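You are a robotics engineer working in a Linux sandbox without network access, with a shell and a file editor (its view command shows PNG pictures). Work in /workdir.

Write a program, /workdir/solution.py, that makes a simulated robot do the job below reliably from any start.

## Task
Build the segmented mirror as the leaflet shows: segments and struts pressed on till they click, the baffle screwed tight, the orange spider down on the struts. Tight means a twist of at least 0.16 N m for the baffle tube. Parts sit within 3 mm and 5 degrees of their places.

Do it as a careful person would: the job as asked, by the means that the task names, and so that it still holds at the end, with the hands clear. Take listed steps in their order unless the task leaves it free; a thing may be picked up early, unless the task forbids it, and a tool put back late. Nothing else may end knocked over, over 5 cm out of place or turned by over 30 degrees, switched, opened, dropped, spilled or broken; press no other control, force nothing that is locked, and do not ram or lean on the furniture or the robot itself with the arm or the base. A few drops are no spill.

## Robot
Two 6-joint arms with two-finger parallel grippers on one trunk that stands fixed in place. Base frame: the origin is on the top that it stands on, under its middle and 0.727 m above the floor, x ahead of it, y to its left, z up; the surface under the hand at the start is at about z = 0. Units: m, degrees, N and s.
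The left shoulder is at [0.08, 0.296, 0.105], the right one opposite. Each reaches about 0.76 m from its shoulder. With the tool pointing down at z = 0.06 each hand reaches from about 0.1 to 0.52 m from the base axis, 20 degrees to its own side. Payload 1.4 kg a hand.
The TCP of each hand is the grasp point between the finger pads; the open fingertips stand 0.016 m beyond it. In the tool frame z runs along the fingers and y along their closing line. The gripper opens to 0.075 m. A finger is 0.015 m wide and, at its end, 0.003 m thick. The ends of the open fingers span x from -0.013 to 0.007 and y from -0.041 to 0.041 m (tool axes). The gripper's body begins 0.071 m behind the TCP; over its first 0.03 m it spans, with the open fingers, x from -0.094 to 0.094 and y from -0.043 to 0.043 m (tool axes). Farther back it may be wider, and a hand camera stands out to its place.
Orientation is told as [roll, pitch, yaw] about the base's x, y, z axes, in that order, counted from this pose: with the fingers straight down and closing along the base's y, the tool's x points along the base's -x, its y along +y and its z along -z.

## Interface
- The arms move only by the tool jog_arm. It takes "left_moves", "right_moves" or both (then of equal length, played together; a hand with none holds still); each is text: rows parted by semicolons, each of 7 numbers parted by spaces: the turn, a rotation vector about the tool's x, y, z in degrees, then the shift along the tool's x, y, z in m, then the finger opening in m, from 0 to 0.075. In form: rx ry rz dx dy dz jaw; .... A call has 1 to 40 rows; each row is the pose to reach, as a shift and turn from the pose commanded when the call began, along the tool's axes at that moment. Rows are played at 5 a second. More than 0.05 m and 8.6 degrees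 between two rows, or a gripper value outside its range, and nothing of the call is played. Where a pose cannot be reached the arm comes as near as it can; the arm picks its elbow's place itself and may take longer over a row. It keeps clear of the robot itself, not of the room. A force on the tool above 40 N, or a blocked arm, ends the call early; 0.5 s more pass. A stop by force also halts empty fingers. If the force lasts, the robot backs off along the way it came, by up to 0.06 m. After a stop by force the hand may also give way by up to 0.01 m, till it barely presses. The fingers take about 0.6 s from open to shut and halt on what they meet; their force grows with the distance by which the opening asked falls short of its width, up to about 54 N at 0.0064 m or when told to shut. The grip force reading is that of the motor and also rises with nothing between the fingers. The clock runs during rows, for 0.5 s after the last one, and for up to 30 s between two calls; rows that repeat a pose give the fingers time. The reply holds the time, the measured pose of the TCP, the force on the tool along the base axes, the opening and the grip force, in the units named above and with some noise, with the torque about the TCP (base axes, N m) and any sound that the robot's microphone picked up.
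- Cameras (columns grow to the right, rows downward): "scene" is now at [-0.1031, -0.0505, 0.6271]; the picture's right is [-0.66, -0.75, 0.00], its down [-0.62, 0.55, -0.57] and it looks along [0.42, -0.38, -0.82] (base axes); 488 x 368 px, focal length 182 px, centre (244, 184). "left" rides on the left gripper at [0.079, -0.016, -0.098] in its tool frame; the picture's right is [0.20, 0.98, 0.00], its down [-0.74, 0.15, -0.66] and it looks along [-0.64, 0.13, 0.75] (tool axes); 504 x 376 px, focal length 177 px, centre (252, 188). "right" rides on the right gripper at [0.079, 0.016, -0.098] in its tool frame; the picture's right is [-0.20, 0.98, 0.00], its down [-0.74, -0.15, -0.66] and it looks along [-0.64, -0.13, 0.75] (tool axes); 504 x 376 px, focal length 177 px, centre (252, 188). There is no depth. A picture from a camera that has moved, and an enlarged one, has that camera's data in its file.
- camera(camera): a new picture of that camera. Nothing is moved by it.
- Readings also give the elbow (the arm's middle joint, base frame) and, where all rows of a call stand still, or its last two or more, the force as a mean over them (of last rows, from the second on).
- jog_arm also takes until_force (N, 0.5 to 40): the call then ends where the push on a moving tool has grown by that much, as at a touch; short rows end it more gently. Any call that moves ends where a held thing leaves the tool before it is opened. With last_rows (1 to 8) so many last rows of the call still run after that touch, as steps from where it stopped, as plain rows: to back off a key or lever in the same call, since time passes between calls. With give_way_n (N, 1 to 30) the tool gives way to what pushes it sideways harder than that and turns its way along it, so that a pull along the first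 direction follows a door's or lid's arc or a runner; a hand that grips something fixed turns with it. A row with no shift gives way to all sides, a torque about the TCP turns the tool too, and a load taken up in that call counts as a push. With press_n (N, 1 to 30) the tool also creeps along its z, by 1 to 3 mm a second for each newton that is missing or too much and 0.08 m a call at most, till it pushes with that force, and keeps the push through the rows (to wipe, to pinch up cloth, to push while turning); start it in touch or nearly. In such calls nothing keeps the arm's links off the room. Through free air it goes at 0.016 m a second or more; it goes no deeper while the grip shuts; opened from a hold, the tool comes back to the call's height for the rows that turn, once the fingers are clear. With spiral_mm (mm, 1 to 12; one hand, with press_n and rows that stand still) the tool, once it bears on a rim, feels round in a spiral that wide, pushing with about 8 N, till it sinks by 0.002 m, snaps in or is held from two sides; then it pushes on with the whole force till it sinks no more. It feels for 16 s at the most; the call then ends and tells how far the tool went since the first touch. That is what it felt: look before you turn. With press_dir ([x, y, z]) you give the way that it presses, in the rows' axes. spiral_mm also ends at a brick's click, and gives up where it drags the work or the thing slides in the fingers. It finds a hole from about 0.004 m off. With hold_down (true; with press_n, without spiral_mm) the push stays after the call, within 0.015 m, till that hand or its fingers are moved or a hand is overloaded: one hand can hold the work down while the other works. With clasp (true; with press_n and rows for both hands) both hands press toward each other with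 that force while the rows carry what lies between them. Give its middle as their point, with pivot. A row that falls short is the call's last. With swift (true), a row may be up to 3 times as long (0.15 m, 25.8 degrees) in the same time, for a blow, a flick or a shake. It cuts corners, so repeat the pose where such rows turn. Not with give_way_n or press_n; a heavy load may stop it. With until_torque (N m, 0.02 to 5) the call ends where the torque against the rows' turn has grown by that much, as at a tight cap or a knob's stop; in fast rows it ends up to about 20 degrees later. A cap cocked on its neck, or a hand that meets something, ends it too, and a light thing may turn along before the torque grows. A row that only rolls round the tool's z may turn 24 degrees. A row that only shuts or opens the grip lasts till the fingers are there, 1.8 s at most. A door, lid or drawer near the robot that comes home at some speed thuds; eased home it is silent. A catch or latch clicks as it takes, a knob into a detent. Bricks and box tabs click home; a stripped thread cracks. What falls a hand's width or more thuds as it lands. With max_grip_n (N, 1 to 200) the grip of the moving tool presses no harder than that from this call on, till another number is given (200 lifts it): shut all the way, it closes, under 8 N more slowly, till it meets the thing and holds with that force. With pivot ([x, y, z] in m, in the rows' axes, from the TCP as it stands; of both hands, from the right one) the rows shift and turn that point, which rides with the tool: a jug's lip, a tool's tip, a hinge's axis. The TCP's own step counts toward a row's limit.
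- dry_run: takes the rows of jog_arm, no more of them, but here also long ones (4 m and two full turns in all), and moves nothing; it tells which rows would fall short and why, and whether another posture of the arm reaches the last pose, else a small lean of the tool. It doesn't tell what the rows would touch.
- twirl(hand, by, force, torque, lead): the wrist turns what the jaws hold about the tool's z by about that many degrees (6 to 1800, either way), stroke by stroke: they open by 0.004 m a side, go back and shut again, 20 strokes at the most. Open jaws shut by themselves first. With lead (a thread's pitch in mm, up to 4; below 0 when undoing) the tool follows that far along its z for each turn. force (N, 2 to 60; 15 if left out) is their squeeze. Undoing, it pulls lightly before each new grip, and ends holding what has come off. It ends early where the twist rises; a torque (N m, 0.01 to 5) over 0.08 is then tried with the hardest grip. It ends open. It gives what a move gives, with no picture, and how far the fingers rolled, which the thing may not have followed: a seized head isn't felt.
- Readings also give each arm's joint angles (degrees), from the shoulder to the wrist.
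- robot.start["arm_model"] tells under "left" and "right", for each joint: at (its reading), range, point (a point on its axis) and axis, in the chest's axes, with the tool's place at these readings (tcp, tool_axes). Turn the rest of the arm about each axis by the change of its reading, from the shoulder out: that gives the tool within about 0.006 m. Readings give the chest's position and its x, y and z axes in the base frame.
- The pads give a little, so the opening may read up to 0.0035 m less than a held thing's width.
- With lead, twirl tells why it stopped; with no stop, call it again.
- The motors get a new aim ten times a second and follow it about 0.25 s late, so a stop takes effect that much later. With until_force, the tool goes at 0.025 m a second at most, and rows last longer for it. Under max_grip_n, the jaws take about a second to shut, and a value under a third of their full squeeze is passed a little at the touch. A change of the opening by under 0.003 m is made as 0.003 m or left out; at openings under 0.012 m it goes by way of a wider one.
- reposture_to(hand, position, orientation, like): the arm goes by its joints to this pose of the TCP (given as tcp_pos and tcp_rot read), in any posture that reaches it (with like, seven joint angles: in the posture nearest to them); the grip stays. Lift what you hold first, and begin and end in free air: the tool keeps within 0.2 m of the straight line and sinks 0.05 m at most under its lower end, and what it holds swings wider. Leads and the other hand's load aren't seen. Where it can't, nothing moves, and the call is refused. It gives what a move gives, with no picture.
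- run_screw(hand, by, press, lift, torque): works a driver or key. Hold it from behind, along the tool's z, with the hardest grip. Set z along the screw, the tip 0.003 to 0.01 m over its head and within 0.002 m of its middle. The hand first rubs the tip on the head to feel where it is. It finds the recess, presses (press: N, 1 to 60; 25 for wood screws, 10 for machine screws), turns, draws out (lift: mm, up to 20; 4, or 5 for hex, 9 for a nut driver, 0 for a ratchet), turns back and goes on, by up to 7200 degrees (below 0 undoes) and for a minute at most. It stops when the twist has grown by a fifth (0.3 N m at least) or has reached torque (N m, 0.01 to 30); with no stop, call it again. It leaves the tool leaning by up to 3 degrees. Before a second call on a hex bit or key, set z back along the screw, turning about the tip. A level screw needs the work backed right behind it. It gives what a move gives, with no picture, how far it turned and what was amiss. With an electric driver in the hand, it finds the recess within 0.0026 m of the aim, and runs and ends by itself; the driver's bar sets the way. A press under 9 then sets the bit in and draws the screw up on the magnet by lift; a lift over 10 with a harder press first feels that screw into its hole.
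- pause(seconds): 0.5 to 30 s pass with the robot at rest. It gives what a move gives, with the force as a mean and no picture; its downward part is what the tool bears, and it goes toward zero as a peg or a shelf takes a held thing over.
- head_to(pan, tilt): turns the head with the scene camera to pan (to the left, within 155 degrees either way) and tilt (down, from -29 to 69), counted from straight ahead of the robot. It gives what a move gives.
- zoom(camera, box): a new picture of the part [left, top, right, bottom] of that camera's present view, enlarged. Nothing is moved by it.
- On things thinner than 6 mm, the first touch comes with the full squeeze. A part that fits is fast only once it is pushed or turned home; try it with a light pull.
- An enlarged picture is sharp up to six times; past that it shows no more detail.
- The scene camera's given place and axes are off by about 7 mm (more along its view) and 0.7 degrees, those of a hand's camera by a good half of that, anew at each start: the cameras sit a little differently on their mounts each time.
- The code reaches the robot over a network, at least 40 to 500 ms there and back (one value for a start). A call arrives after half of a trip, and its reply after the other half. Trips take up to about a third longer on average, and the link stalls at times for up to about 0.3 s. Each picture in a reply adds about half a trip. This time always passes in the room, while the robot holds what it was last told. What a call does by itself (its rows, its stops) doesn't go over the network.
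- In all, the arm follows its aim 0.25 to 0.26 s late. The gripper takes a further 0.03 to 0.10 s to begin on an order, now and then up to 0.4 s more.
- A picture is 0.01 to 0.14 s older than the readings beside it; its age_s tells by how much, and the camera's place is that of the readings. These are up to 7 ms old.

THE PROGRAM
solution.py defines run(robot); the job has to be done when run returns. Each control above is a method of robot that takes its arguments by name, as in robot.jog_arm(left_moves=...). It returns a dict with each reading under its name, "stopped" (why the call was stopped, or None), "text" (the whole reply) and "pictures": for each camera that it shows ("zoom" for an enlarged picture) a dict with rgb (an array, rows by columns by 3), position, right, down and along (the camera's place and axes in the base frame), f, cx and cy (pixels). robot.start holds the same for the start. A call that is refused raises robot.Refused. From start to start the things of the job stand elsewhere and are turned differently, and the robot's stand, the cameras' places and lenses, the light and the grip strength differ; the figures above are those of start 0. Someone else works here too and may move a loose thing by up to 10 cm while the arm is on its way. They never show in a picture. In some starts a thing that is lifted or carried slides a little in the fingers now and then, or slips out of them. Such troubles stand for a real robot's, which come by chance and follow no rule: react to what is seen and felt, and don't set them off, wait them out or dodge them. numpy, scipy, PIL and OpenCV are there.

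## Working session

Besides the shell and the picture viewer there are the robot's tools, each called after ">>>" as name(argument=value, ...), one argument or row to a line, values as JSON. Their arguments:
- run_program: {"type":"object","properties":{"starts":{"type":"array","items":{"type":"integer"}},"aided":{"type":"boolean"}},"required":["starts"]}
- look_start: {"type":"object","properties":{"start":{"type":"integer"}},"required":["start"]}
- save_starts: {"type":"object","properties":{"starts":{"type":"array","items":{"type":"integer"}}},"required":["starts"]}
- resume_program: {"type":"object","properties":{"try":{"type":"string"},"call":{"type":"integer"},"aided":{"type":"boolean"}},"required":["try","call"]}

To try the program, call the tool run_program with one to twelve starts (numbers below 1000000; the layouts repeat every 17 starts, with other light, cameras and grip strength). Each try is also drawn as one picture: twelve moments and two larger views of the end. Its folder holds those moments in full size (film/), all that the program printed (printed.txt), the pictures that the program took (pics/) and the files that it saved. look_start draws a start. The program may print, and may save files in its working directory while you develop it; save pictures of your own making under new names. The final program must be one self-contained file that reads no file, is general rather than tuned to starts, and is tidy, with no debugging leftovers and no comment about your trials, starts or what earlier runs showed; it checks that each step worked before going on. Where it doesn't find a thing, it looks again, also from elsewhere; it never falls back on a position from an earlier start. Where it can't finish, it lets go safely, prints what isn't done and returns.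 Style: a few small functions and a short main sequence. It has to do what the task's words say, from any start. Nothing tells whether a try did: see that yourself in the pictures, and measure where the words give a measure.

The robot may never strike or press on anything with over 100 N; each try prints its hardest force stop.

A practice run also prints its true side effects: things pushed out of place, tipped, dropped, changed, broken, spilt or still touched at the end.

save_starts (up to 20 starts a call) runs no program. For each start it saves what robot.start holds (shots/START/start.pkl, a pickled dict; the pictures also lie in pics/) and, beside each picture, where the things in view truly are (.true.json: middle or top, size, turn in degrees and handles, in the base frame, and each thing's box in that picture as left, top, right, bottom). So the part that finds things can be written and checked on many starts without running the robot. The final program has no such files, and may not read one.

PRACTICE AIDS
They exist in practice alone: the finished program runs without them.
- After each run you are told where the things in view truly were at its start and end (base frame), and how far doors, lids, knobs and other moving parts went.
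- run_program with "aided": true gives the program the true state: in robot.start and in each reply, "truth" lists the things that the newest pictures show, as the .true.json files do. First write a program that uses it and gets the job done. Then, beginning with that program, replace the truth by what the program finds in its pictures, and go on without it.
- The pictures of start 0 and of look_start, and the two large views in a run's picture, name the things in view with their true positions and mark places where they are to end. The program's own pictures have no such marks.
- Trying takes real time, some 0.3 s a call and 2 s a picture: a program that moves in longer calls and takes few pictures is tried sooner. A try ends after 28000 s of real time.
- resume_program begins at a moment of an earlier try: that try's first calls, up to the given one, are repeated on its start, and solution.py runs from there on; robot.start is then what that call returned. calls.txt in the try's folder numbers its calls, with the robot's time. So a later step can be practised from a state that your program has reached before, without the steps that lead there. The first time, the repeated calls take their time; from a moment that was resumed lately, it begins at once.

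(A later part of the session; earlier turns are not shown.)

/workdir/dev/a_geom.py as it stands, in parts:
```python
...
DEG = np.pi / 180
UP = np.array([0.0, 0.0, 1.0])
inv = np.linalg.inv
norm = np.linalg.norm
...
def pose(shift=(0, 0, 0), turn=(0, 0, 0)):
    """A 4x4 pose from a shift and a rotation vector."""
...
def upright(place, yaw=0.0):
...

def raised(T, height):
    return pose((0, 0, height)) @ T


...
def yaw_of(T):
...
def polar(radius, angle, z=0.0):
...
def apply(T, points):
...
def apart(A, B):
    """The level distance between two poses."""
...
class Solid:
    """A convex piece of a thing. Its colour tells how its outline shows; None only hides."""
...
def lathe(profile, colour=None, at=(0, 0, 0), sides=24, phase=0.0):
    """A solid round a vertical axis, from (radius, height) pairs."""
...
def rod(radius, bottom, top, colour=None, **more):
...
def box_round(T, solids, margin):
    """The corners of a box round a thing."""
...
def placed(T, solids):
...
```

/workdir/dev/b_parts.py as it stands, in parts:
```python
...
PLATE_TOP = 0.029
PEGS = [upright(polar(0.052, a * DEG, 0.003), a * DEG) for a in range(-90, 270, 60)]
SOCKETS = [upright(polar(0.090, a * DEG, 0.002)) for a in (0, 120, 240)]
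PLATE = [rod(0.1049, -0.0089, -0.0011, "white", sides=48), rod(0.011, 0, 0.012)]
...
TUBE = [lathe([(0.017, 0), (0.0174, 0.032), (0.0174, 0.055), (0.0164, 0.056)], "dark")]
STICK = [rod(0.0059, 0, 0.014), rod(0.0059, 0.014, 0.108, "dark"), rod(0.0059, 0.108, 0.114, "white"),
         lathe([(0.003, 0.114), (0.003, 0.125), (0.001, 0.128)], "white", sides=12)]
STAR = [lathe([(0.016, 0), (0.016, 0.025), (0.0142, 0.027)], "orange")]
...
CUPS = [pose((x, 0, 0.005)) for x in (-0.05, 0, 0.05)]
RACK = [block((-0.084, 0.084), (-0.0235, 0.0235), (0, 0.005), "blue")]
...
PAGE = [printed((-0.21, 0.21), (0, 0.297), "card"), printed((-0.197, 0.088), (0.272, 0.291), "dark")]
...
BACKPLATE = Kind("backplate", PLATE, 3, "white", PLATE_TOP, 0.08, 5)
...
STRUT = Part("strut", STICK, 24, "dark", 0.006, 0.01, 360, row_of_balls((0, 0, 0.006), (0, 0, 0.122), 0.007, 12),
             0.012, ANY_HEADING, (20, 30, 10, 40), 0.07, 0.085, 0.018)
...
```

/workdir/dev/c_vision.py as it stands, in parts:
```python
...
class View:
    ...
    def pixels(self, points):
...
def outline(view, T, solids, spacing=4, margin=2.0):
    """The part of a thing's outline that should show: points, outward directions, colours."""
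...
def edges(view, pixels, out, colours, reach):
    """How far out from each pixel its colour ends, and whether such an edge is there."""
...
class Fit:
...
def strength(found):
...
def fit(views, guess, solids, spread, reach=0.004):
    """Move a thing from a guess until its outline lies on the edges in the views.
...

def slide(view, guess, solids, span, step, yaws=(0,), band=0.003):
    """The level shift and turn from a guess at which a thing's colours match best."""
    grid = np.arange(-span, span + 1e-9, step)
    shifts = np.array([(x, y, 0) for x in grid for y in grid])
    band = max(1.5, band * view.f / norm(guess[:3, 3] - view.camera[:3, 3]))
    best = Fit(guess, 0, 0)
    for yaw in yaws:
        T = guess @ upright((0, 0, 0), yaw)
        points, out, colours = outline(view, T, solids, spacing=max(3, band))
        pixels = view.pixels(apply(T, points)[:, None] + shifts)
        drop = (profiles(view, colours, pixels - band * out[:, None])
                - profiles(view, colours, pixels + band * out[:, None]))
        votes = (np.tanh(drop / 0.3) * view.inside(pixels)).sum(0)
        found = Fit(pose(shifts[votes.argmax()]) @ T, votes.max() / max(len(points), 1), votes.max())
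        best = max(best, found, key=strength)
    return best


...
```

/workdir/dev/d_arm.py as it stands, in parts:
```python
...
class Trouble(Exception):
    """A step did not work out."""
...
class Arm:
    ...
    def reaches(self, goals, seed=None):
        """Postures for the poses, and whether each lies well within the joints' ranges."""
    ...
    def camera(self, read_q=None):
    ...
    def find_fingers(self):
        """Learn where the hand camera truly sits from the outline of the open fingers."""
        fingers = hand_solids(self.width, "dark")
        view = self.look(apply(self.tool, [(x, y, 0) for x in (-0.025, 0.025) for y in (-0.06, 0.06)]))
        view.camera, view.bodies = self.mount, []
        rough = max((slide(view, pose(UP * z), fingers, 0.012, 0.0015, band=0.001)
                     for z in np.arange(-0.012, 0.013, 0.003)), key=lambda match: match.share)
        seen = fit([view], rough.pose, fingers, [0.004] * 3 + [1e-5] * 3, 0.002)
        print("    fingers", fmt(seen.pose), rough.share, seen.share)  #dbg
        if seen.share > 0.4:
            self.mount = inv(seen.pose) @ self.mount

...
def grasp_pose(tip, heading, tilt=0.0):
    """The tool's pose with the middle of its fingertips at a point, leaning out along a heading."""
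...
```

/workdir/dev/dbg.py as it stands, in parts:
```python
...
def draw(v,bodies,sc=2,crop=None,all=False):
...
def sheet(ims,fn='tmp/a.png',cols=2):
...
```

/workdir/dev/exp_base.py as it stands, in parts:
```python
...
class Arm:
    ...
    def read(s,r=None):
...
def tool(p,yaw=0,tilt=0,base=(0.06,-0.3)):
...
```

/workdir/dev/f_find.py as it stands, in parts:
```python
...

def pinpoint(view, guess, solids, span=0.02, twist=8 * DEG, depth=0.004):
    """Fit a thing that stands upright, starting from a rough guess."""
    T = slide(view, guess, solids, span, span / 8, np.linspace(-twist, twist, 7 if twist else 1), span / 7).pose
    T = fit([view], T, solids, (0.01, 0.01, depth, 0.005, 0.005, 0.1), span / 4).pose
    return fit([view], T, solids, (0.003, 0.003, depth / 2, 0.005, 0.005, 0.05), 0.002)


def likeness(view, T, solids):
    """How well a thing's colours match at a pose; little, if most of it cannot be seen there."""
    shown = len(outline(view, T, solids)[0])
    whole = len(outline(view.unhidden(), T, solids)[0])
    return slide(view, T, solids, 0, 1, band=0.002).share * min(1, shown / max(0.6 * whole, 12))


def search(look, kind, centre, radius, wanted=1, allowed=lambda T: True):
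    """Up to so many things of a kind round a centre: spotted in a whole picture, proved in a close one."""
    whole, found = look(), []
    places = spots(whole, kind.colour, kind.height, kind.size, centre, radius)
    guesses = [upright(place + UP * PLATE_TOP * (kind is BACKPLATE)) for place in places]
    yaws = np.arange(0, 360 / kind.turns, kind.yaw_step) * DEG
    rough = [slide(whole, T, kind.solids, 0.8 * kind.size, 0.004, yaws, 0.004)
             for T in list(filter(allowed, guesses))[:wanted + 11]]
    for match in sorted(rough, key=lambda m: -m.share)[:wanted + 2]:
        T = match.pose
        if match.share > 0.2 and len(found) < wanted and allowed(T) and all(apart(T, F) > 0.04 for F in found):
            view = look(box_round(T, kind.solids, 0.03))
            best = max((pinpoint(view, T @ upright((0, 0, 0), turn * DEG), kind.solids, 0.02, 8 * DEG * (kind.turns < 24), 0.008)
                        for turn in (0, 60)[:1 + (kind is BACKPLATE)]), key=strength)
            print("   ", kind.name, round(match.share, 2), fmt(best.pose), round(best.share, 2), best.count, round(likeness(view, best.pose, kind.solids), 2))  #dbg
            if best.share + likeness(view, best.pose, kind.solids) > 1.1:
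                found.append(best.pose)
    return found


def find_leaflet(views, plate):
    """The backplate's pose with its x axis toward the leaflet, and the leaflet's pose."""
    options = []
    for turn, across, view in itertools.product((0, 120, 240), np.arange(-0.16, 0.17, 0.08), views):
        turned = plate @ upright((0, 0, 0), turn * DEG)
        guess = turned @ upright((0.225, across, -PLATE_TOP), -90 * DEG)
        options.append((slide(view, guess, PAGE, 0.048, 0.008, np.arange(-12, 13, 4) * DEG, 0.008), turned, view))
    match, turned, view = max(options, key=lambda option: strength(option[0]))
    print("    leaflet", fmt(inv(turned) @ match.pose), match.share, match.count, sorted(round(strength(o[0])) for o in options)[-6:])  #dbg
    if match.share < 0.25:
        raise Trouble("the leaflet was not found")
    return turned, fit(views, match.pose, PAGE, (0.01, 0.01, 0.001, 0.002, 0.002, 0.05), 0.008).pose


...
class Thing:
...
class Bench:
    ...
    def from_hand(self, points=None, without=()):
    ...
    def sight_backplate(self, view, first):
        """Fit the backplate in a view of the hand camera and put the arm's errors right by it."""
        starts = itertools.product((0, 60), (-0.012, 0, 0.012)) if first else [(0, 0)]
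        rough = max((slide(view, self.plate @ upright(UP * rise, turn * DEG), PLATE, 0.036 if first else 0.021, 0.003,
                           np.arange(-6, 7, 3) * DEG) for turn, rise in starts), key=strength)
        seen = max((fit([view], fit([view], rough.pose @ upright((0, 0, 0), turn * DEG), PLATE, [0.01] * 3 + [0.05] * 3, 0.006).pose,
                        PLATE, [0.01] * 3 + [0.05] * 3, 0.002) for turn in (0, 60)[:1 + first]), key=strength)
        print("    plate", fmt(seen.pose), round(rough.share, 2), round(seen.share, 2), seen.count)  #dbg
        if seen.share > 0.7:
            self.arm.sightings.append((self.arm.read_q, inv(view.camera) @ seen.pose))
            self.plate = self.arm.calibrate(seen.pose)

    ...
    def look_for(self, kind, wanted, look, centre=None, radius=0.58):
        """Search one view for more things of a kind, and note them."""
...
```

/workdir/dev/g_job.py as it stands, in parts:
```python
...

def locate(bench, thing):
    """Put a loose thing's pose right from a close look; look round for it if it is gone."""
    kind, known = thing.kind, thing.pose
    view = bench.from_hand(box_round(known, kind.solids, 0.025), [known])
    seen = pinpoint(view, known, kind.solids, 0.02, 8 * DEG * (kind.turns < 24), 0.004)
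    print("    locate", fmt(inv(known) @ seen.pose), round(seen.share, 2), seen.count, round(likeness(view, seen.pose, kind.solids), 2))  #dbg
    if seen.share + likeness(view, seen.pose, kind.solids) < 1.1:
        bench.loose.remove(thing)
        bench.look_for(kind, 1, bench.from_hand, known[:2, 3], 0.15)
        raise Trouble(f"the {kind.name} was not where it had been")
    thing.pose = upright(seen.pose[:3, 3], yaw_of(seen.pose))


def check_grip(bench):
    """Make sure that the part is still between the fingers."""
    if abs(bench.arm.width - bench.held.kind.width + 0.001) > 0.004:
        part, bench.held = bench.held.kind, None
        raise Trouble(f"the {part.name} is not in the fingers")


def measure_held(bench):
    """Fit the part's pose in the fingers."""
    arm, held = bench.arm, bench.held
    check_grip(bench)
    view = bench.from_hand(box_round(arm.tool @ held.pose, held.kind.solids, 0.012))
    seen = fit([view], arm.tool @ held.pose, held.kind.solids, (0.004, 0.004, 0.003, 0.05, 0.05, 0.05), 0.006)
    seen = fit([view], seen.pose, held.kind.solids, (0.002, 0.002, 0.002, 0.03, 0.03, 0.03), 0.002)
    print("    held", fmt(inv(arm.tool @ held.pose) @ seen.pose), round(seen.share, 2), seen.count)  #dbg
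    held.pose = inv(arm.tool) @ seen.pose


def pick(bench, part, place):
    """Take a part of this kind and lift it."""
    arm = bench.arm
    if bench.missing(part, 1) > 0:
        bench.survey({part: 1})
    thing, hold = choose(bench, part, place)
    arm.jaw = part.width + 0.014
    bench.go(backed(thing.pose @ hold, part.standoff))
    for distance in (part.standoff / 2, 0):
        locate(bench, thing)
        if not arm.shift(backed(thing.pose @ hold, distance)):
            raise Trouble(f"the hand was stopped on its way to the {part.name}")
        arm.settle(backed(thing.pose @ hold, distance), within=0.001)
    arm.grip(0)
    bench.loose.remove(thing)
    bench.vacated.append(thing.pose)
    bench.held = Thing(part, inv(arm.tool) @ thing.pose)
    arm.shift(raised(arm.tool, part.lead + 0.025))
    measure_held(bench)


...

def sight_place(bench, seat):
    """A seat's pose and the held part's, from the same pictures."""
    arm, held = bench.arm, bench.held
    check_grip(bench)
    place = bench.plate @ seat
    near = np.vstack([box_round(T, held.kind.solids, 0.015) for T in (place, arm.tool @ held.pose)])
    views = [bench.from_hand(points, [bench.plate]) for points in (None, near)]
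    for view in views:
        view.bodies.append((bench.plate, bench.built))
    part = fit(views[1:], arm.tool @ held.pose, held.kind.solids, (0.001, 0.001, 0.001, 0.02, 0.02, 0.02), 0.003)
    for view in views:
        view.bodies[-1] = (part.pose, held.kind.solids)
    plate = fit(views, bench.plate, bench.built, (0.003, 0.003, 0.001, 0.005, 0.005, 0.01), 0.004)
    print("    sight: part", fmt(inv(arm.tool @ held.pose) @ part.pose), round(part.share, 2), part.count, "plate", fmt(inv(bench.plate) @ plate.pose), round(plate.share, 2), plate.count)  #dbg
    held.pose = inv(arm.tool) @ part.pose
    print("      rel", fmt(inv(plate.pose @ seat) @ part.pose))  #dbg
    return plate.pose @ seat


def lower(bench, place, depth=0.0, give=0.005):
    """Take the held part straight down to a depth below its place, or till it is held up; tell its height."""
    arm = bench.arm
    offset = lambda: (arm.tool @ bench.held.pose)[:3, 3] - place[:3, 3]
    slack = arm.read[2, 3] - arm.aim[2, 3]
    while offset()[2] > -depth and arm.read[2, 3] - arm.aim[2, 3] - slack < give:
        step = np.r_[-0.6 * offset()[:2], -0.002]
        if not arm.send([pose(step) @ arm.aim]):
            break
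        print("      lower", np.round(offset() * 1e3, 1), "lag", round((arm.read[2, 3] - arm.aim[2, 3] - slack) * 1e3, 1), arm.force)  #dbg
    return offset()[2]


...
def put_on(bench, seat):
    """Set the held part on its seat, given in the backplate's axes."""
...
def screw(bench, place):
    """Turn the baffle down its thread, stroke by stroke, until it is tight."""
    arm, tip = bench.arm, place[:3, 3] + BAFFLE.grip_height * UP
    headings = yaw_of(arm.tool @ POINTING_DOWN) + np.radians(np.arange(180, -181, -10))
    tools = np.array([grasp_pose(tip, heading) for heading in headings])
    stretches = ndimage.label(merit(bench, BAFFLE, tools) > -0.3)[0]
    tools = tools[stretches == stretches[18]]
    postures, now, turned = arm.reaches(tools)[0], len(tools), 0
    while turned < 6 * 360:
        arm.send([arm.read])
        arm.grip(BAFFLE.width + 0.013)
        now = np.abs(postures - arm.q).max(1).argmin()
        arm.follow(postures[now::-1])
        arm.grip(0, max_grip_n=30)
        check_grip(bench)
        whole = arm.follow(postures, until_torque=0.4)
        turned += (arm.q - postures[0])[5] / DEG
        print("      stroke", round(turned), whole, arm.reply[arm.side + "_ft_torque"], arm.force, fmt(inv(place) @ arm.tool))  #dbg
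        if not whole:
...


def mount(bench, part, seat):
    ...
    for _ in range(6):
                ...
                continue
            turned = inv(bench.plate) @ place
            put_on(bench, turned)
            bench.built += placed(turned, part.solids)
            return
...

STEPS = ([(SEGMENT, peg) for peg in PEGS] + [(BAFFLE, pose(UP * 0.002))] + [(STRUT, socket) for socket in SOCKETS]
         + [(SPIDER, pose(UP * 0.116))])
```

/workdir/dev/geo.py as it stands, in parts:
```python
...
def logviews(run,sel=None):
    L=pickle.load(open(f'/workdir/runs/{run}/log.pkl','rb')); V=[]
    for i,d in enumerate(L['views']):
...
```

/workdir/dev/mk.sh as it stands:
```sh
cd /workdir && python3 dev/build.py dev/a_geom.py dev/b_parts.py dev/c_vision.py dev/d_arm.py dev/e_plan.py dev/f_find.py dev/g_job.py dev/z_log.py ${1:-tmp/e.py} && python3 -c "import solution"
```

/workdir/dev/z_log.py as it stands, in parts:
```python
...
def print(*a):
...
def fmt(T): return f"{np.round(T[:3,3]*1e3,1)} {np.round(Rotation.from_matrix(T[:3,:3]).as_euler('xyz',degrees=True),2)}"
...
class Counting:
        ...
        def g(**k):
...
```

View /workdir/tmp/a.png

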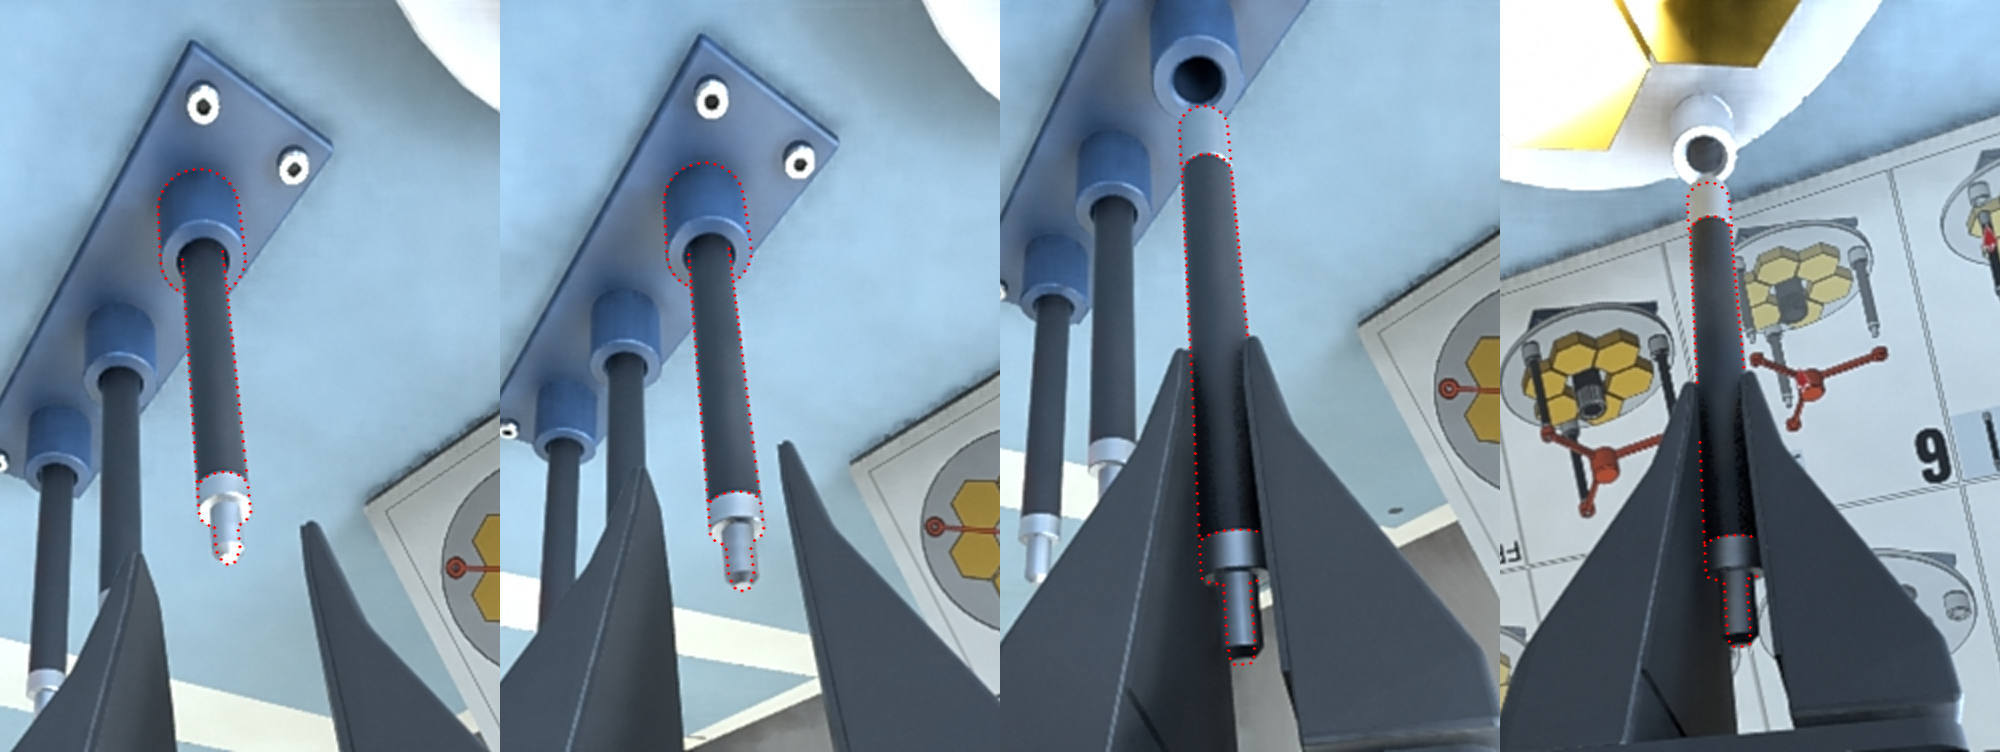

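```bash
cd /workdir; python3 - <<'E'
def sub(p,*pairs):
    s=open(p).read()
    for a,b in pairs:
        assert a in s,(p,a)
        s=s.replace(a,b)
    open(p,'w').write(s)
sub('dev/a_geom.py',('''def raised(T, height):''','''def turned(T, *degrees):
    """A pose turned about its own z by each of these angles."""
    return [T @ upright((0, 0, 0), angle * DEG) for angle in degrees]


def grid(span, step, axes=((1, 0, 0), (0, 1, 0))):
    """Shifts that fill a square."""
    marks = np.arange(-span, span + 1e-9, step)
    return np.array(list(itertools.product(marks, marks))) @ axes


def raised(T, height):'''))
sub('dev/c_vision.py',('''def slide(view, guess, solids, span, step, yaws=(0,), band=0.003):
    """The level shift and turn from a guess at which a thing's colours match best."""
    grid = np.arange(-span, span + 1e-9, step)
    shifts = np.array([(x, y, 0) for x in grid for y in grid])
    band = max(1.5, band * view.f / norm(guess[:3, 3] - view.camera[:3, 3]))
    best = Fit(guess, 0, 0)
    for yaw in yaws:
        T = guess @ upright((0, 0, 0), yaw)
''','''def slide(view, guesses, solids, shifts, band=0.003):
    """The guess, with one of the shifts, at which a thing's colours match best."""
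    band = max(1.5, band * view.f / norm(guesses[0][:3, 3] - view.camera[:3, 3]))
    best = Fit(guesses[0], 0, 0)
    for T in guesses:
'''))
sub('dev/d_arm.py',('''        rough = max((slide(view, pose(UP * z), fingers, 0.012, 0.0015, band=0.001)
                     for z in np.arange(-0.012, 0.013, 0.003)), key=lambda match: match.share)''','''        rough = max((slide(view, [pose(UP * z)], fingers, grid(0.012, 0.0015), 0.001)
                     for z in np.arange(-0.012, 0.013, 0.003)), key=lambda match: match.share)'''))
sub('dev/f_find.py',('''def pinpoint(view, guess, solids, span=0.02, twist=8 * DEG, depth=0.004):''','''def pinpoint(view, guess, solids, twist=8, depth=0.004):'''),
('''    T = slide(view, guess, solids, span, span / 8, np.linspace(-twist, twist, 7 if twist else 1), span / 7).pose
    T = fit([view], T, solids, (0.01, 0.01, depth, 0.005, 0.005, 0.1), span / 4).pose''','''    T = slide(view, turned(guess, *range(-twist, twist + 1, 2)), solids, grid(0.02, 0.0025)).pose
    T = fit([view], T, solids, (0.01, 0.01, depth, 0.005, 0.005, 0.1), 0.005).pose'''),
("slide(view, T, solids, 0, 1, band=0.002)","slide(view, [T], solids, grid(0, 1), 0.002)"),
("    yaws = np.arange(0, 360 / kind.turns, kind.yaw_step) * DEG\n    rough = [slide(whole, T, kind.solids, 0.8 * kind.size, 0.004, yaws, 0.004)","    yaws = np.arange(0, 360 / kind.turns, kind.yaw_step)\n    rough = [slide(whole, turned(T, *yaws), kind.solids, grid(0.8 * kind.size, 0.004), 0.004)"),
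('''            best = max((pinpoint(view, T @ upright((0, 0, 0), turn * DEG), kind.solids, 0.02, 8 * DEG * (kind.turns < 24), 0.008)
                        for turn in (0, 60)[:1 + (kind is BACKPLATE)]), key=strength)''','''            best = max((pinpoint(view, guess, kind.solids, 8 * (kind.turns < 24), 0.008)
                        for guess in turned(T, 0, 60)[:1 + (kind is BACKPLATE)]), key=strength)'''),
('''    for turn, across, view in itertools.product((0, 120, 240), np.arange(-0.16, 0.17, 0.08), views):
        turned = plate @ upright((0, 0, 0), turn * DEG)
        guess = turned @ upright((0.225, across, -PLATE_TOP), -90 * DEG)
        options.append((slide(view, guess, PAGE, 0.048, 0.008, np.arange(-12, 13, 4) * DEG, 0.008), turned, view))
    match, turned, view = max(options, key=lambda option: strength(option[0]))
    print("    leaflet", fmt(inv(turned) @ match.pose)''','''    for frame, across, view in itertools.product(turned(plate, 0, 120, 240), np.arange(-0.16, 0.17, 0.08), views):
        guesses = turned(frame @ pose((0.225, across, -PLATE_TOP)), *range(-102, -77, 4))
        options.append((slide(view, guesses, PAGE, grid(0.048, 0.008), 0.008), frame))
    match, frame = max(options, key=lambda option: strength(option[0]))
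    print("    leaflet", fmt(inv(frame) @ match.pose)'''),
("    return turned, fit(views","    return frame, fit(views"),
('''        rough = max((slide(view, self.plate @ upright(UP * rise, turn * DEG), PLATE, 0.036 if first else 0.021, 0.003,
                           np.arange(-6, 7, 3) * DEG) for turn, rise in starts), key=strength)
        seen = max((fit([view], fit([view], rough.pose @ upright((0, 0, 0), turn * DEG), PLATE, [0.01] * 3 + [0.05] * 3, 0.006).pose,
                        PLATE, [0.01] * 3 + [0.05] * 3, 0.002) for turn in (0, 60)[:1 + first]), key=strength)''','''        guesses = [raised(T, rise) for turn, rise in starts for T in turned(self.plate, *range(turn - 6, turn + 7, 3))]
        rough, spread = slide(view, guesses, PLATE, grid(0.036 if first else 0.021, 0.003)), [0.01] * 3 + [0.05] * 3
        seen = max((fit([view], fit([view], T, PLATE, spread, 0.006).pose, PLATE, spread, 0.002)
                    for T in turned(rough.pose, 0, 60)[:1 + first]), key=strength)'''))
sub('dev/b_parts.py',('''STICK = [rod(0.0059, 0, 0.014), rod(0.0059, 0.014, 0.108, "dark"), rod(0.0059, 0.108, 0.114, "white"),
         lathe([(0.003, 0.114), (0.003, 0.125), (0.001, 0.128)], "white", sides=12)]''','''STICK = [rod(0.0058, 0, 0.018), rod(0.0058, 0.018, 0.108, "dark"), rod(0.0058, 0.108, 0.1145, "white"),
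         rod(0.0033, 0.1145, 0.128, sides=12)]'''),("polar(0.090, a * DEG, 0.002)","polar(0.090, a * DEG, 0.001)"))
s=open('dev/g_job.py').read()
a=s.index("def measure_held"); b=s.index("def pick(")
s=s[:a]+'''PADS = pose((0, 0, 0.008))


def fit_held(view, tool, held):
    """Put right how a part sits in the fingers: as before, or slid and turned between the pads."""
    pads, solids = tool @ PADS, placed(inv(PADS) @ held.pose, held.kind.solids)
    still = fit([view], pads, solids, (0.002, 0.001, 0.002, 0.02, 0.003, 0.02), 0.003)
    pitched = [pads @ pose(turn=(0, angle * DEG, 0)) for angle in range(-30, 31, 5)]
    rough = slide(view, pitched, solids, grid(0.024, 0.002, pads[:3, [0, 2]].T), 0.0015)
    slid = fit([view], rough.pose, solids, (0.003, 0.001, 0.003, 0.02, 0.1, 0.02), 0.003)
    print("    held", fmt(inv(pads) @ still.pose), round(still.share, 2), still.count, "slid", fmt(inv(pads) @ slid.pose), round(slid.share, 2), slid.count)  #dbg
    best = slid if strength(slid) > 1.15 * strength(still) else still
    held.pose = inv(tool) @ best.pose @ inv(PADS) @ held.pose


'''+s[b:]
open('dev/g_job.py','w').write(s)
E
cat > tmp/t.py <<'E'
import sys; sys.path.insert(0,'/workdir/dev')
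from geo import *
import g_job; from g_job import *
g_job.fmt=fmt; np.set_printoptions(suppress=True)
import time
V=logviews('017_start1',[11,13,15,17,20,22,24,26,28,30,32,34])
ims=[]
for v in V:
    h=Thing(STRUT,inv(grasp_pose((0,0,0.072),0,20*DEG))); t=time.time(); fit_held(v,v.tool,h); 
    ims.append(draw(v,[(v.tool@h.pose,STICK)],1.5)[:,220:520])
print(time.time()-t); sheet(ims,cols=6)
E
python3 tmp/t.py
```

```text
    held [ 1.3  0.2 -0.7] [-0.22  0.01  0.09] 0.84 77 slid [ 1.6  0.3 -0.6] [-0.39  1.3   0.13] 0.93 87
    held [-0.  -0.1  0.3] [-0.08 -0.    0.03] 0.84 61 slid [ 2.9  0.7 -2.1] [-0.22  0.37  0.03] 0.76 60
    held [ 0.2 -0.1  0.3] [-0.06  0.    0.01] 0.82 59 slid [ 3.1  0.7 -2.3] [-0.15  0.18  0.02] 0.73 58
    held [-0.1 -0.2  0.4] [-0.1   0.    0.03] 0.88 66 slid [ 2.6  0.5 -1.8] [-0.15  0.6  -0.  ] 0.87 71
    held [-0.8 -0.7 -1.6] [0.04 0.   0.02] 0.35 29 slid [10.6  0.4 -2.4] [-0.26  0.36  0.1 ] 0.81 87
    held [ 0.6 -0.9 -1.8] [ 0.23  0.01 -0.01] 0.57 38 slid [ 5.7 -0.5  3.7] [-0.44  4.46  0.18] 0.8 64
    held [ 1.9 -0.9 -0.6] [ 0.39  0.01 -0.07] 0.58 40 slid [ 5.8 -0.6  3.6] [-0.4   4.33  0.17] 0.81 64
    held [ 0.3 -0.8 -0.6] [ 0.49  0.   -0.13] 0.36 24 slid [ 9.2  0.3 -0.8] [-0.42  7.11  0.11] 0.81 72
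    held [ 1.3 -1.1  0.6] [ 1.06  0.   -0.33] 0.49 27 slid [ 9.5 -0.1 -2.3] [-0.59 19.72  0.26] 0.87 77
    held [ 1.4 -1.1  0.6] [ 1.2   0.   -0.38] 0.51 35 slid [ 9.7 -0.1 -2.6] [-0.62 19.7   0.28] 0.78 82
    held [ 1.5 -1.1  0.5] [ 1.12  0.01 -0.35] 0.49 33 slid [ 9.5 -0.2 -2. ] [-0.66 19.8   0.3 ] 0.88 93
    held [ 1.5 -1.1  0.5] [ 1.19  0.01 -0.38] 0.51 35 slid [ 9.7 -0.1 -2.2] [-0.61 19.54  0.27] 0.81 87
0.13757705688476562
```

View /workdir/tmp/a.png

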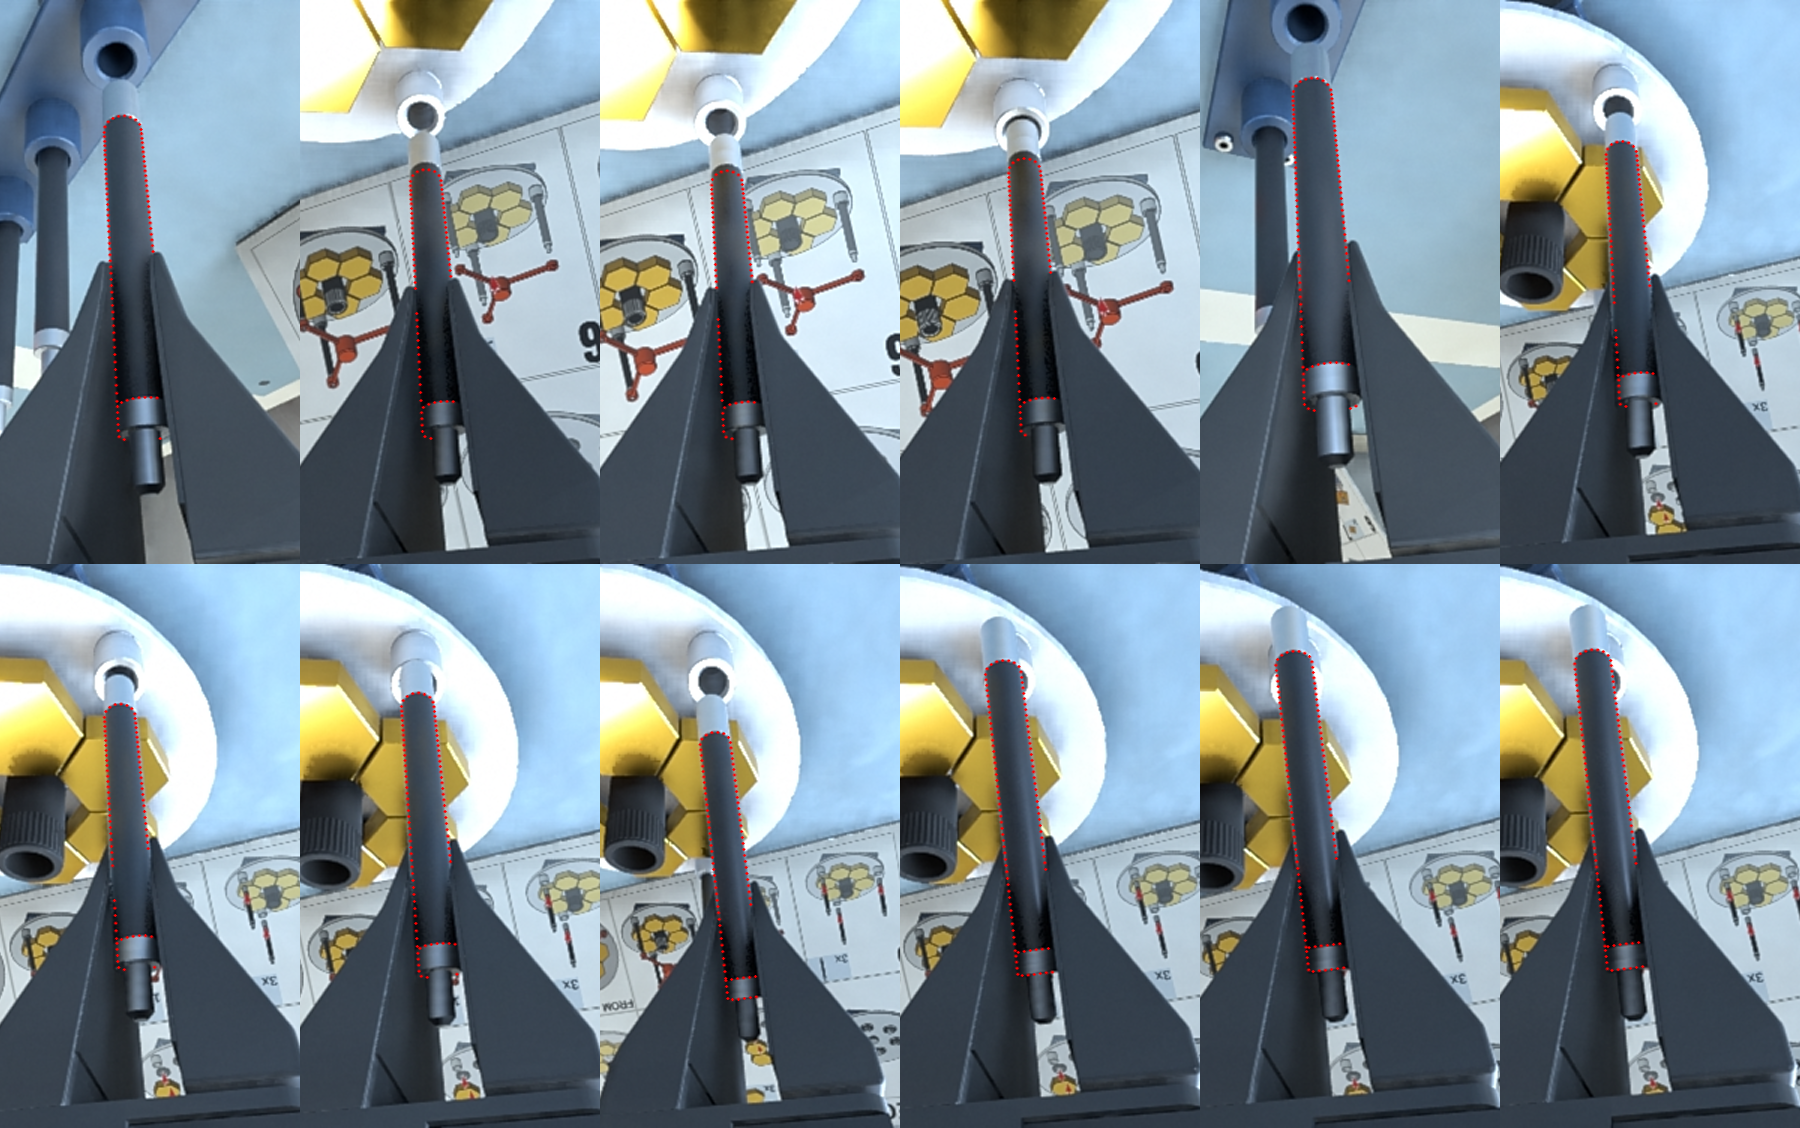

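```bash
cd /workdir; cat > tmp/sub.py <<'E'
def sub(p,*pairs):
    p='/workdir/dev/'+p; s=open(p).read()
    for a,b in pairs:
        assert s.count(a)>=1,(p,a)
        s=s.replace(a,b)
    open(p,'w').write(s)
def between(p,a,b,new):
    p='/workdir/dev/'+p; s=open(p).read(); i=s.index(a); j=s.index(b,i+1) if b else len(s)
    open(p,'w').write(s[:i]+new+s[j:])
E
cat > tmp/p.py <<'E'
from sub import *
between('g_job.py','def locate(','def check_grip','''def locate(bench, thing):
    """Put a loose thing's pose right from a close look; look round for it if it is gone."""
    racked = [t for t in bench.loose if t.kind is STRUT and any(apart(t.pose, bench.rack @ cup) < 0.005 for cup in CUPS)]
    group = [(t.pose, STICK) for t in racked] + [(bench.rack, RACK)] if thing in racked else [(thing.pose, thing.kind.solids)]
    known = thing.pose.copy()
    solids = [solid for T, pieces in group for solid in placed(inv(known) @ T, pieces)]
    view = bench.from_hand(box_round(known, thing.kind.solids, 0.03), [T for T, _ in group])
    seen = pinpoint(view, known, solids, 8 * (thing.kind.turns < 24))
    print("    locate", fmt(inv(known) @ seen.pose), round(seen.share, 2), seen.count, round(likeness(view, seen.pose, solids), 2))  #dbg
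    if seen.share + likeness(view, seen.pose, solids) < 1.1:
        bench.loose.remove(thing)
        bench.look_for(thing.kind, 1, bench.from_hand, known[:2, 3], 0.15)
        raise Trouble(f"the {thing.kind.name} was not where it had been")
    for T, _ in group:
        T[:] = upright(seen.pose[:3, 3], yaw_of(seen.pose)) @ inv(known) @ T


''')
between('g_job.py','def fit_held(','def pick(','''def fit_held(view, tool, held):
    """Put right how a part sits in the fingers: much as before, or slid and turned between the pads."""
    pads, solids = tool @ PADS, placed(inv(PADS) @ held.pose, held.kind.solids)
    fits = []
    for pitches, span, turning in (((0,), 0.003, 0.003), (range(-30, 31, 5), 0.024, 0.1)):
        guesses = [pads @ pose(turn=(0, pitch * DEG, 0)) for pitch in pitches]
        rough = slide(view, guesses, solids, grid(span, min(span / 3, 0.002), pads[:3, [0, 2]].T), 0.0015)
        fits.append(fit([view], rough.pose, solids, (0.002, 0.001, 0.002, 0.02, turning, 0.02), 0.003))
    print("    held", *(f"{fmt(inv(pads) @ f.pose)} {f.share:.2f} {f.count} |" for f in fits))  #dbg
    best = fits[int(strength(fits[1]) > 1.2 * strength(fits[0]))]
    held.pose = inv(tool) @ best.pose @ inv(PADS) @ held.pose


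''')
sub('g_job.py',("    measure_held(bench)\n","    check_grip(bench)\n    fit_held(bench.from_hand(box_round(arm.tool @ bench.held.pose, part.solids, 0.015)), arm.tool, bench.held)\n"))
between('g_job.py','def sight_place(','def lower(','''def sight_place(bench, seat):
    """A seat's pose, from the same picture as the held part's."""
    arm, held = bench.arm, bench.held
    check_grip(bench)
    view = bench.from_hand(np.vstack([box_round(T, held.kind.solids, 0.025) for T in (bench.plate @ seat, arm.tool @ held.pose)]))
    fit_held(view, arm.tool, held)
    view.bodies = [body for body in view.bodies if body[0] is not bench.plate] + [(arm.tool @ held.pose, held.kind.solids)]
    plate = fit([view], bench.plate, bench.built, (0.003, 0.003, 0.001, 0.005, 0.005, 0.01), 0.004)
    print("      plate", fmt(inv(bench.plate) @ plate.pose), round(plate.share, 2), plate.count, "rel", fmt(inv(plate.pose @ seat) @ arm.tool @ held.pose))  #dbg
    return plate.pose @ seat


''')
sub('g_job.py',("turned = inv(bench.plate) @ place\n            put_on(bench, turned)\n            bench.built += placed(turned, part.solids)","put_on(bench, inv(bench.plate) @ place)\n            bench.built += placed(inv(bench.plate) @ place, part.solids)"),
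("    postures, now, turned = arm.reaches(tools)[0], len(tools), 0\n    while turned < 6 * 360:","    postures, total = arm.reaches(tools)[0], 0\n    while total < 6 * 360:"),("turned += (arm","total += (arm"),("round(turned)","round(total)"),
("pose(UP * 0.116)","pose(UP * 0.1155)"))
E
cd tmp; python3 p.py; cd ..; sed -i "s/^RESUME=.*/RESUME=('017_start1',7)/" tmp/e.py; sh dev/mk.sh
```

```text
(no output)
```

>>> resume_program(
  try="017_start1",
  call=448,
  aided=true,
)

```text
start 1: the program ran to its end; ended at 881 s after 214 calls; force stops 0; side effects: none; picture: runs/018_start1/film.png
truly, at the start (base frame, m): secondary mirror spider middle [0.429, -0.556, 0.014], turned 114.0 degrees; mirror segment middle [0.282, -0.052, 0.008], turned -124.0 degrees; mirror segment middle [0.219, 0.014, 0.008], turned -151.0 degrees; mirror segment middle [0.2, -0.321, 0.008], turned 29.0 degrees; mirror segment middle [0.149, -0.048, 0.008], turned 2.0 degrees; mirror segment middle [-0.042, -0.1, 0.008], turned -137.0 degrees; mirror segment middle [0.139, -0.179, 0.008], turned -74.0 degrees; baffle tube middle [0.279, -0.395, 0.028], turned 179.0 degrees; carbon strut middle [0.442, -0.329, 0.069], turned -45.0 degrees; carbon strut middle [0.477, -0.364, 0.069], turned -45.0 degrees; carbon strut middle [0.513, -0.4, 0.069], turned -45.0 degrees; leaflet middle [0.542, -0.062, 0.133], turned -53.0 degrees
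truly, at the end (base frame, m): secondary mirror spider middle [0.345, -0.206, 0.159], turned -165.0 degrees; mirror segment middle [0.353, -0.134, 0.04], turned 135.0 degrees; mirror segment middle [0.326, -0.234, 0.04], turned 135.0 degrees; mirror segment middle [0.303, -0.147, 0.04], turned 135.0 degrees; mirror segment middle [0.376, -0.221, 0.04], turned -45.0 degrees; mirror segment middle [0.289, -0.197, 0.04], turned 135.0 degrees; mirror segment middle [0.39, -0.17, 0.04], turned -45.0 degrees; baffle tube middle [0.339, -0.184, 0.056], turned -150.0 degrees; carbon strut middle [0.363, -0.271, 0.094], turned -46.0 degrees; carbon strut middle [0.403, -0.12, 0.094], turned 15.0 degrees; carbon strut middle [0.252, -0.161, 0.094], turned 0.0 degrees; leaflet middle [0.542, -0.062, 0.133], turned -53.0 degrees
```

```bash
cd /workdir; cut -c1-170 runs/018_start1/log.txt | awk '/lower/{n++; if(n%3) next} {print}' | head -110; cat runs/018_start1/printed.txt | head
```

```text
== checkpoint 7 call 448 clock 629.1
  choose strut [ 489.2 -363.2    6.7] [  0.14  -0.16 135.55] tilt 20 score 1.57
    locate [0.6 3.9 1.9] [ 0.51  0.06 -0.41] 0.66 182 0.72
    locate [ 0.3 -1.  -0.8] [ 0.55 -0.03  0.13] 0.66 168 0.72
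    held [-1.8  0.6  3. ] [-0.17  0.01  0.02] 0.88 46 | [-2.4  0.5  3.9] [-0.44  1.15  0.13] 0.89 47 |
    held [ 2.1  0.5 -2. ] [ 0.01 -0.01 -0.07] 0.68 46 | [ 1.5  0.4 -1.5] [ 0.16 -0.51 -0.11] 0.75 51 |
      plate [ 1.3 -0.7  0. ] [0.05 0.05 0.3 ] 0.64 84 rel [ 3.8  0.3 43.2] [-0.01  0.16 -0.08]
    held [-1.2 -0.3  1.1] [-0.22  0.01  0.09] 0.73 48 | [-0.1  0.   0. ] [-0.17  0.01  0.06] 0.73 49 |
      plate [ 0.7 -1.7  0.1] [0.04 0.01 0.07] 0.64 83 rel [-2.2 -2.  29.6] [-0.33 -0.03  0.23]
    held [ 2.2  0.6 -2.1] [-0.12 -0.01 -0.02] 0.60 42 | [ 1.6  0.4 -1.7] [ 0.04 -0.48 -0.06] 0.71 50 |
      plate [ 0.5 -1.3  0.1] [ 0.04  0.01 -0.06] 0.62 85 rel [ 0.9 -0.3 22.3] [-0.24  0.39  0.34]
      lower [-1.   0.2 18.3] lag 2.1 [3.2 1.4 5.1]
      lower [-0.9 -0.8 11.4] lag 1.3 [-0.1  0.5  1.3]
      lower [-1.3 -0.7  4.6] lag 0.6 [-0.2 -0.2  1.7]
      lower [-1.6 -0.6  2.6] lag 4.6 [-1.8 -0.5  9.7]
   . 676.4 tool [ 411.1 -125.   117.6] [  0.35 -18.44  30.42] F [-2.9 -0.4 12.1] w 0.0108 60.5 ['heard: snap']
== checkpoint 8 call 492 clock 681.5
  choose strut [ 522.1 -399.9    7.8] [  0.     0.   135.27] tilt 20 score 1.6
    locate [-1.   1.2 -0.8] [ 0.56  0.08 -0.15] 0.81 145 0.73
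    locate [ 0.9  0.3 -0.7] [ 0.31  0.09 -0.06] 0.75 135 0.64
    held [-1.6  0.1  0.7] [ 0.07  0.03 -0.05] 0.93 78 | [-2.3 -0.1  1.5] [-0.05  0.77  0.02] 0.95 79 |
    held [ 0.3  0.2 -0.3] [-0.23 -0.01  0.06] 0.75 48 | [ 1.5  0.5 -1.6] [-0.06 -1.01 -0.02] 0.71 45 |
      plate [0.9 0.1 0.7] [ 0.02 -0.    0.  ] 0.85 260 rel [ 2.   1.4 43.9] [-0.29 -0.55  0.81]
    held [ 1.6  0.4 -1.4] [-0.05 -0.01 -0.01] 0.62 40 | [ 1.6  0.4 -1.7] [ 0.24 -1.17 -0.12] 0.65 41 |
      plate [1.  0.1 0.8] [ 0.03 -0.02  0.01] 0.87 262 rel [ 1.5  0.3 30.8] [-0.25  0.2  -0.02]
    held [ 1.3  0.3 -1.1] [-0.02 -0.   -0.  ] 0.60 39 | [-0.4 -0.1  0. ] [ 0.29 -0.96 -0.1 ] 0.67 42 |
      plate [0.8 0.5 0.9] [ 0.06 -0.02 -0.01] 0.86 254 rel [ 0.8 -0.  21.3] [-0.15  0.2   0.02]
      lower [-1.3 -0.9 19.8] lag 2.5 [-0.3  0.7 12.1]
    held [-0.7 -0.1  0.6] [-0.03 -0.    0.01] 0.60 38 | [-2.2 -0.5  1.7] [ 0.16 -0.61 -0.06] 0.69 42 |
      plate [ 0.3 -0.2  0.5] [ 0.04  0.01 -0.12] 0.85 261 rel [-2.7  0.6 41. ] [-0.6   0.42  0.26]
    held [ 0.7  0.1 -0.7] [ 0.09 -0.01 -0.03] 0.65 41 | [ 1.5  0.3 -1.7] [ 0.29 -1.   -0.12] 0.66 43 |
      plate [ 0.3 -0.2  0.7] [ 0.08 -0.01 -0.11] 0.88 266 rel [ 1.3  1.5 30.1] [ 0.04 -0.01 -0.22]
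    held [ 1.1  0.3 -1. ] [-0.03 -0.01  0.  ] 0.61 39 | [ 1.5  0.4 -1.7] [ 0.27 -1.43 -0.1 ] 0.68 44 |
      plate [ 0.4 -0.6  0.6] [ 0.09  0.03 -0.1 ] 0.85 251 rel [-0.4 -0.5 22.2] [-0.61  1.4  -0.09]
      lower [-0.3 -0.2 20.4] lag 0.4 [2.2 1.7 4. ]
      lower [-1.5 -0.5 13.9] lag 0.0 [-0.9 -0.6  1.8]
      lower [-1.7 -0.2  7.8] lag 0.0 [-1.6  0.9  2.3]
      lower [-1.9 -0.4  4. ] lag 2.3 [-3.5 -0.1 11.9]
   . 756.8 tool [ 262.3 -165.3  116.2] [  0.82 -17.89  29.81] F [-5.6 -0.4 15.6] w 0.0108 59.8 ['heard: snap']
      lower [-2.3 -0.5  0.3] lag 4.7 [-4.8 -1.3 20.4]
== checkpoint 9 call 564 clock 764.4
  choose strut [ 450.3 -330.4    6.3] [  0.     0.   135.06] tilt 20 score 1.6
    locate [-1.2 -1.2 -0.3] [ 0.39 -0.01  0.11] 0.93 187 0.79
    locate [ 1.2 -1.2 -0.1] [0.38 0.03 0.23] 0.93 184 0.78
    held [-1.8  0.3  1.8] [ 0.04  0.01 -0.03] 0.85 69 | [-3.9 -0.3  4.7] [-0.53  3.18  0.24] 0.92 65 |
    held [ 1.3  0.3 -1. ] [ 0.01  0.01 -0.05] 0.94 59 | [-1.4 -0.4  1.8] [-0.44  2.48  0.21] 0.94 51 |
      plate [-1.4  0.2 -1.2] [-0.1   0.22  0.  ] 0.69 221 rel [ 0.4 -2.7 44.7] [-0.49 -0.68  0.67]
    held [ 0.6  0.1 -0.6] [ 0.07  0.   -0.04] 0.91 60 | [-0.3 -0.1  0.2] [-0.04  0.49  0.02] 0.95 61 |
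      plate [-1.2 -0.1 -1.2] [-0.16  0.2  -0.09] 0.67 217 rel [ 0.3  0.3 30.2] [0.15 0.11 0.22]
    held [ 0.3  0.1 -0.5] [-0.02 -0.   -0.01] 0.91 59 | [-0.4 -0.   0.2] [-0.08  0.26  0.03] 0.89 59 |
      plate [-1.3 -0.4 -1.3] [-0.13  0.26 -0.24] 0.72 225 rel [ 0.5  0.2 21.2] [-0.02 -0.15 -0.02]
      lower [-0.5 -0.2 17.6] lag 0.6 [2.6 0.9 3.3]
      lower [-0.9  0.1 12.9] lag 2.0 [ 0.1 -0.3  1.7]
      lower [-0.4 -0.2  5. ] lag 0.1 [1.3 1.5 0.7]
      lower [-0.5  0.   2.2] lag 3.3 [ 1.   0.1 12.3]
   . 811.4 tool [ 368.7 -273.1  114.9] [ -0.3  -19.66   0.18] F [-3.6  0.3 13.2] w 0.0106 60.5 ['heard: snap']
== checkpoint 10 call 610 clock 817.4
  choose spider [ 460.9 -547.7   -0.7] [ 0.18  0.08 85.34] tilt 20 score 1.58
    locate [-2.1  1.8  2.9] [ 0.02  0.12 -1.01] 0.9 149 0.99
    locate [ 0.5 -0.4  0.5] [0.06 0.21 0.17] 0.83 153 1.0
    held [-0.5  1.2 -1.2] [ 0.37 -0.03 -0.47] 0.90 171 | [-0.3  1.2 -1.7] [ 0.26 -0.91 -0.31] 0.85 162 |
    held [ 0.   0.1 -0.1] [ 0.17 -0.01  0.  ] 0.91 174 | [ 0.1  0.1 -0.5] [ 0.09 -0.7   0.13] 0.88 169 |
      plate [ 0.1  0.  -0.5] [0.09 0.1  0.02] 0.77 206 rel [-3.   0.8 40.7] [ 0.13 -0.02  0.1 ]
    held [-0.1  0.2  0.1] [ 0.11 -0.02  0.07] 0.90 171 | [ 0.   0.1 -0.1] [-0.02 -0.37  0.12] 0.84 161 |
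      plate [-0.4 -1.9 -0.2] [-0.05  0.04 -0.16] 0.74 209 rel [ 0.4 -1.8 25.6] [-0.23 -0.08 -0.09]
    held [0.  0.1 0. ] [ 0.09 -0.02 -0.06] 0.85 162 | [ 0.1  0.1 -0.3] [ 0.06 -0.58  0.05] 0.87 166 |
      plate [-0.2 -0.9 -0.3] [-0.04  0.1  -0.07] 0.79 220 rel [-0.9  0.4 16.8] [-0.1   0.13 -0.1 ]
      lower [-0.5 -0.4 14.8] lag 0.0 [ 0.1 -1.2 -1.3]
      lower [0.3 0.2 9.6] lag 0.8 [2.5 0.3 2.1]
      lower [-0.4  0.3  3. ] lag 0.2 [4.5 0.8 2.9]
      lower [0.1 0.9 0.9] lag 3.9 [ 1.2 -1.2 11.9]
      press [ 0.8 -0.1  0.4] [-1.9 -0.8 19.2] []
      press [ 0.7 -0.  -0.9] [-2.8 -0.8 21.1] []
      press [ 1.2 -0.4 -2.7] [-3.1 -1.2 20.6] []
      press [ 1.4 -0.3 -3.2] [-3.2 -0.2 23.1] []
      press [ 0.3 -0.4 -5.1] [-4.3 -1.  25. ] []
      press [ 0.1  0.6 -5.5] [-4.1 -2.4 29.5] []
== checkpoint 11 call 662 clock 880.5
```

```bash
cd /workdir; cat > tmp/t.py <<'E'
import sys; sys.path.insert(0,'/workdir/dev')
from geo import *
np.set_printoptions(suppress=True,linewidth=200)
run='018_start1'
L=pickle.load(open(f'/workdir/runs/{run}/log.pkl','rb')); V=logviews(run)
ims=[]
F=[f for f in L['fits'] if f['spread'][4]==0.003 and len(f['solids'])==4]
for f in F[:1]+F[2:3]+F[4:8]:
    v=V[f['views'][0]]; S=[Solid(*s) for s in f['solids']]; T=f['pose']
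    p,o,c=outline(v,T,S); u=v.pixels(apply(T,p)); g,ok=edges(v,u,o,c,3)
    sc=3; im=cv2.resize(v.rgb.astype('u1'),None,fx=sc,fy=sc,interpolation=cv2.INTER_CUBIC)
    for a,b,k in zip(u,u+g[:,None]*o,ok):
        cv2.circle(im,tuple(np.round(((a+.5)*sc-.5)*16).astype(int)),16,(255,0,0),-1,cv2.LINE_AA,4)
        if k: cv2.circle(im,tuple(np.round(((b+.5)*sc-.5)*16).astype(int)),16,(0,255,0),-1,cv2.LINE_AA,4)
    x=int(u[:,0].mean()*sc); ims.append(im[:,x-150:x+150]); print(f['views'],round(v.f),f['count'])
sheet(ims,cols=6)
E
python3 tmp/t.py
```

```text
[2] 324 46
[4] 253 48
[8] 314 78
[9] 238 48
[10] 239 40
[11] 238 39
```

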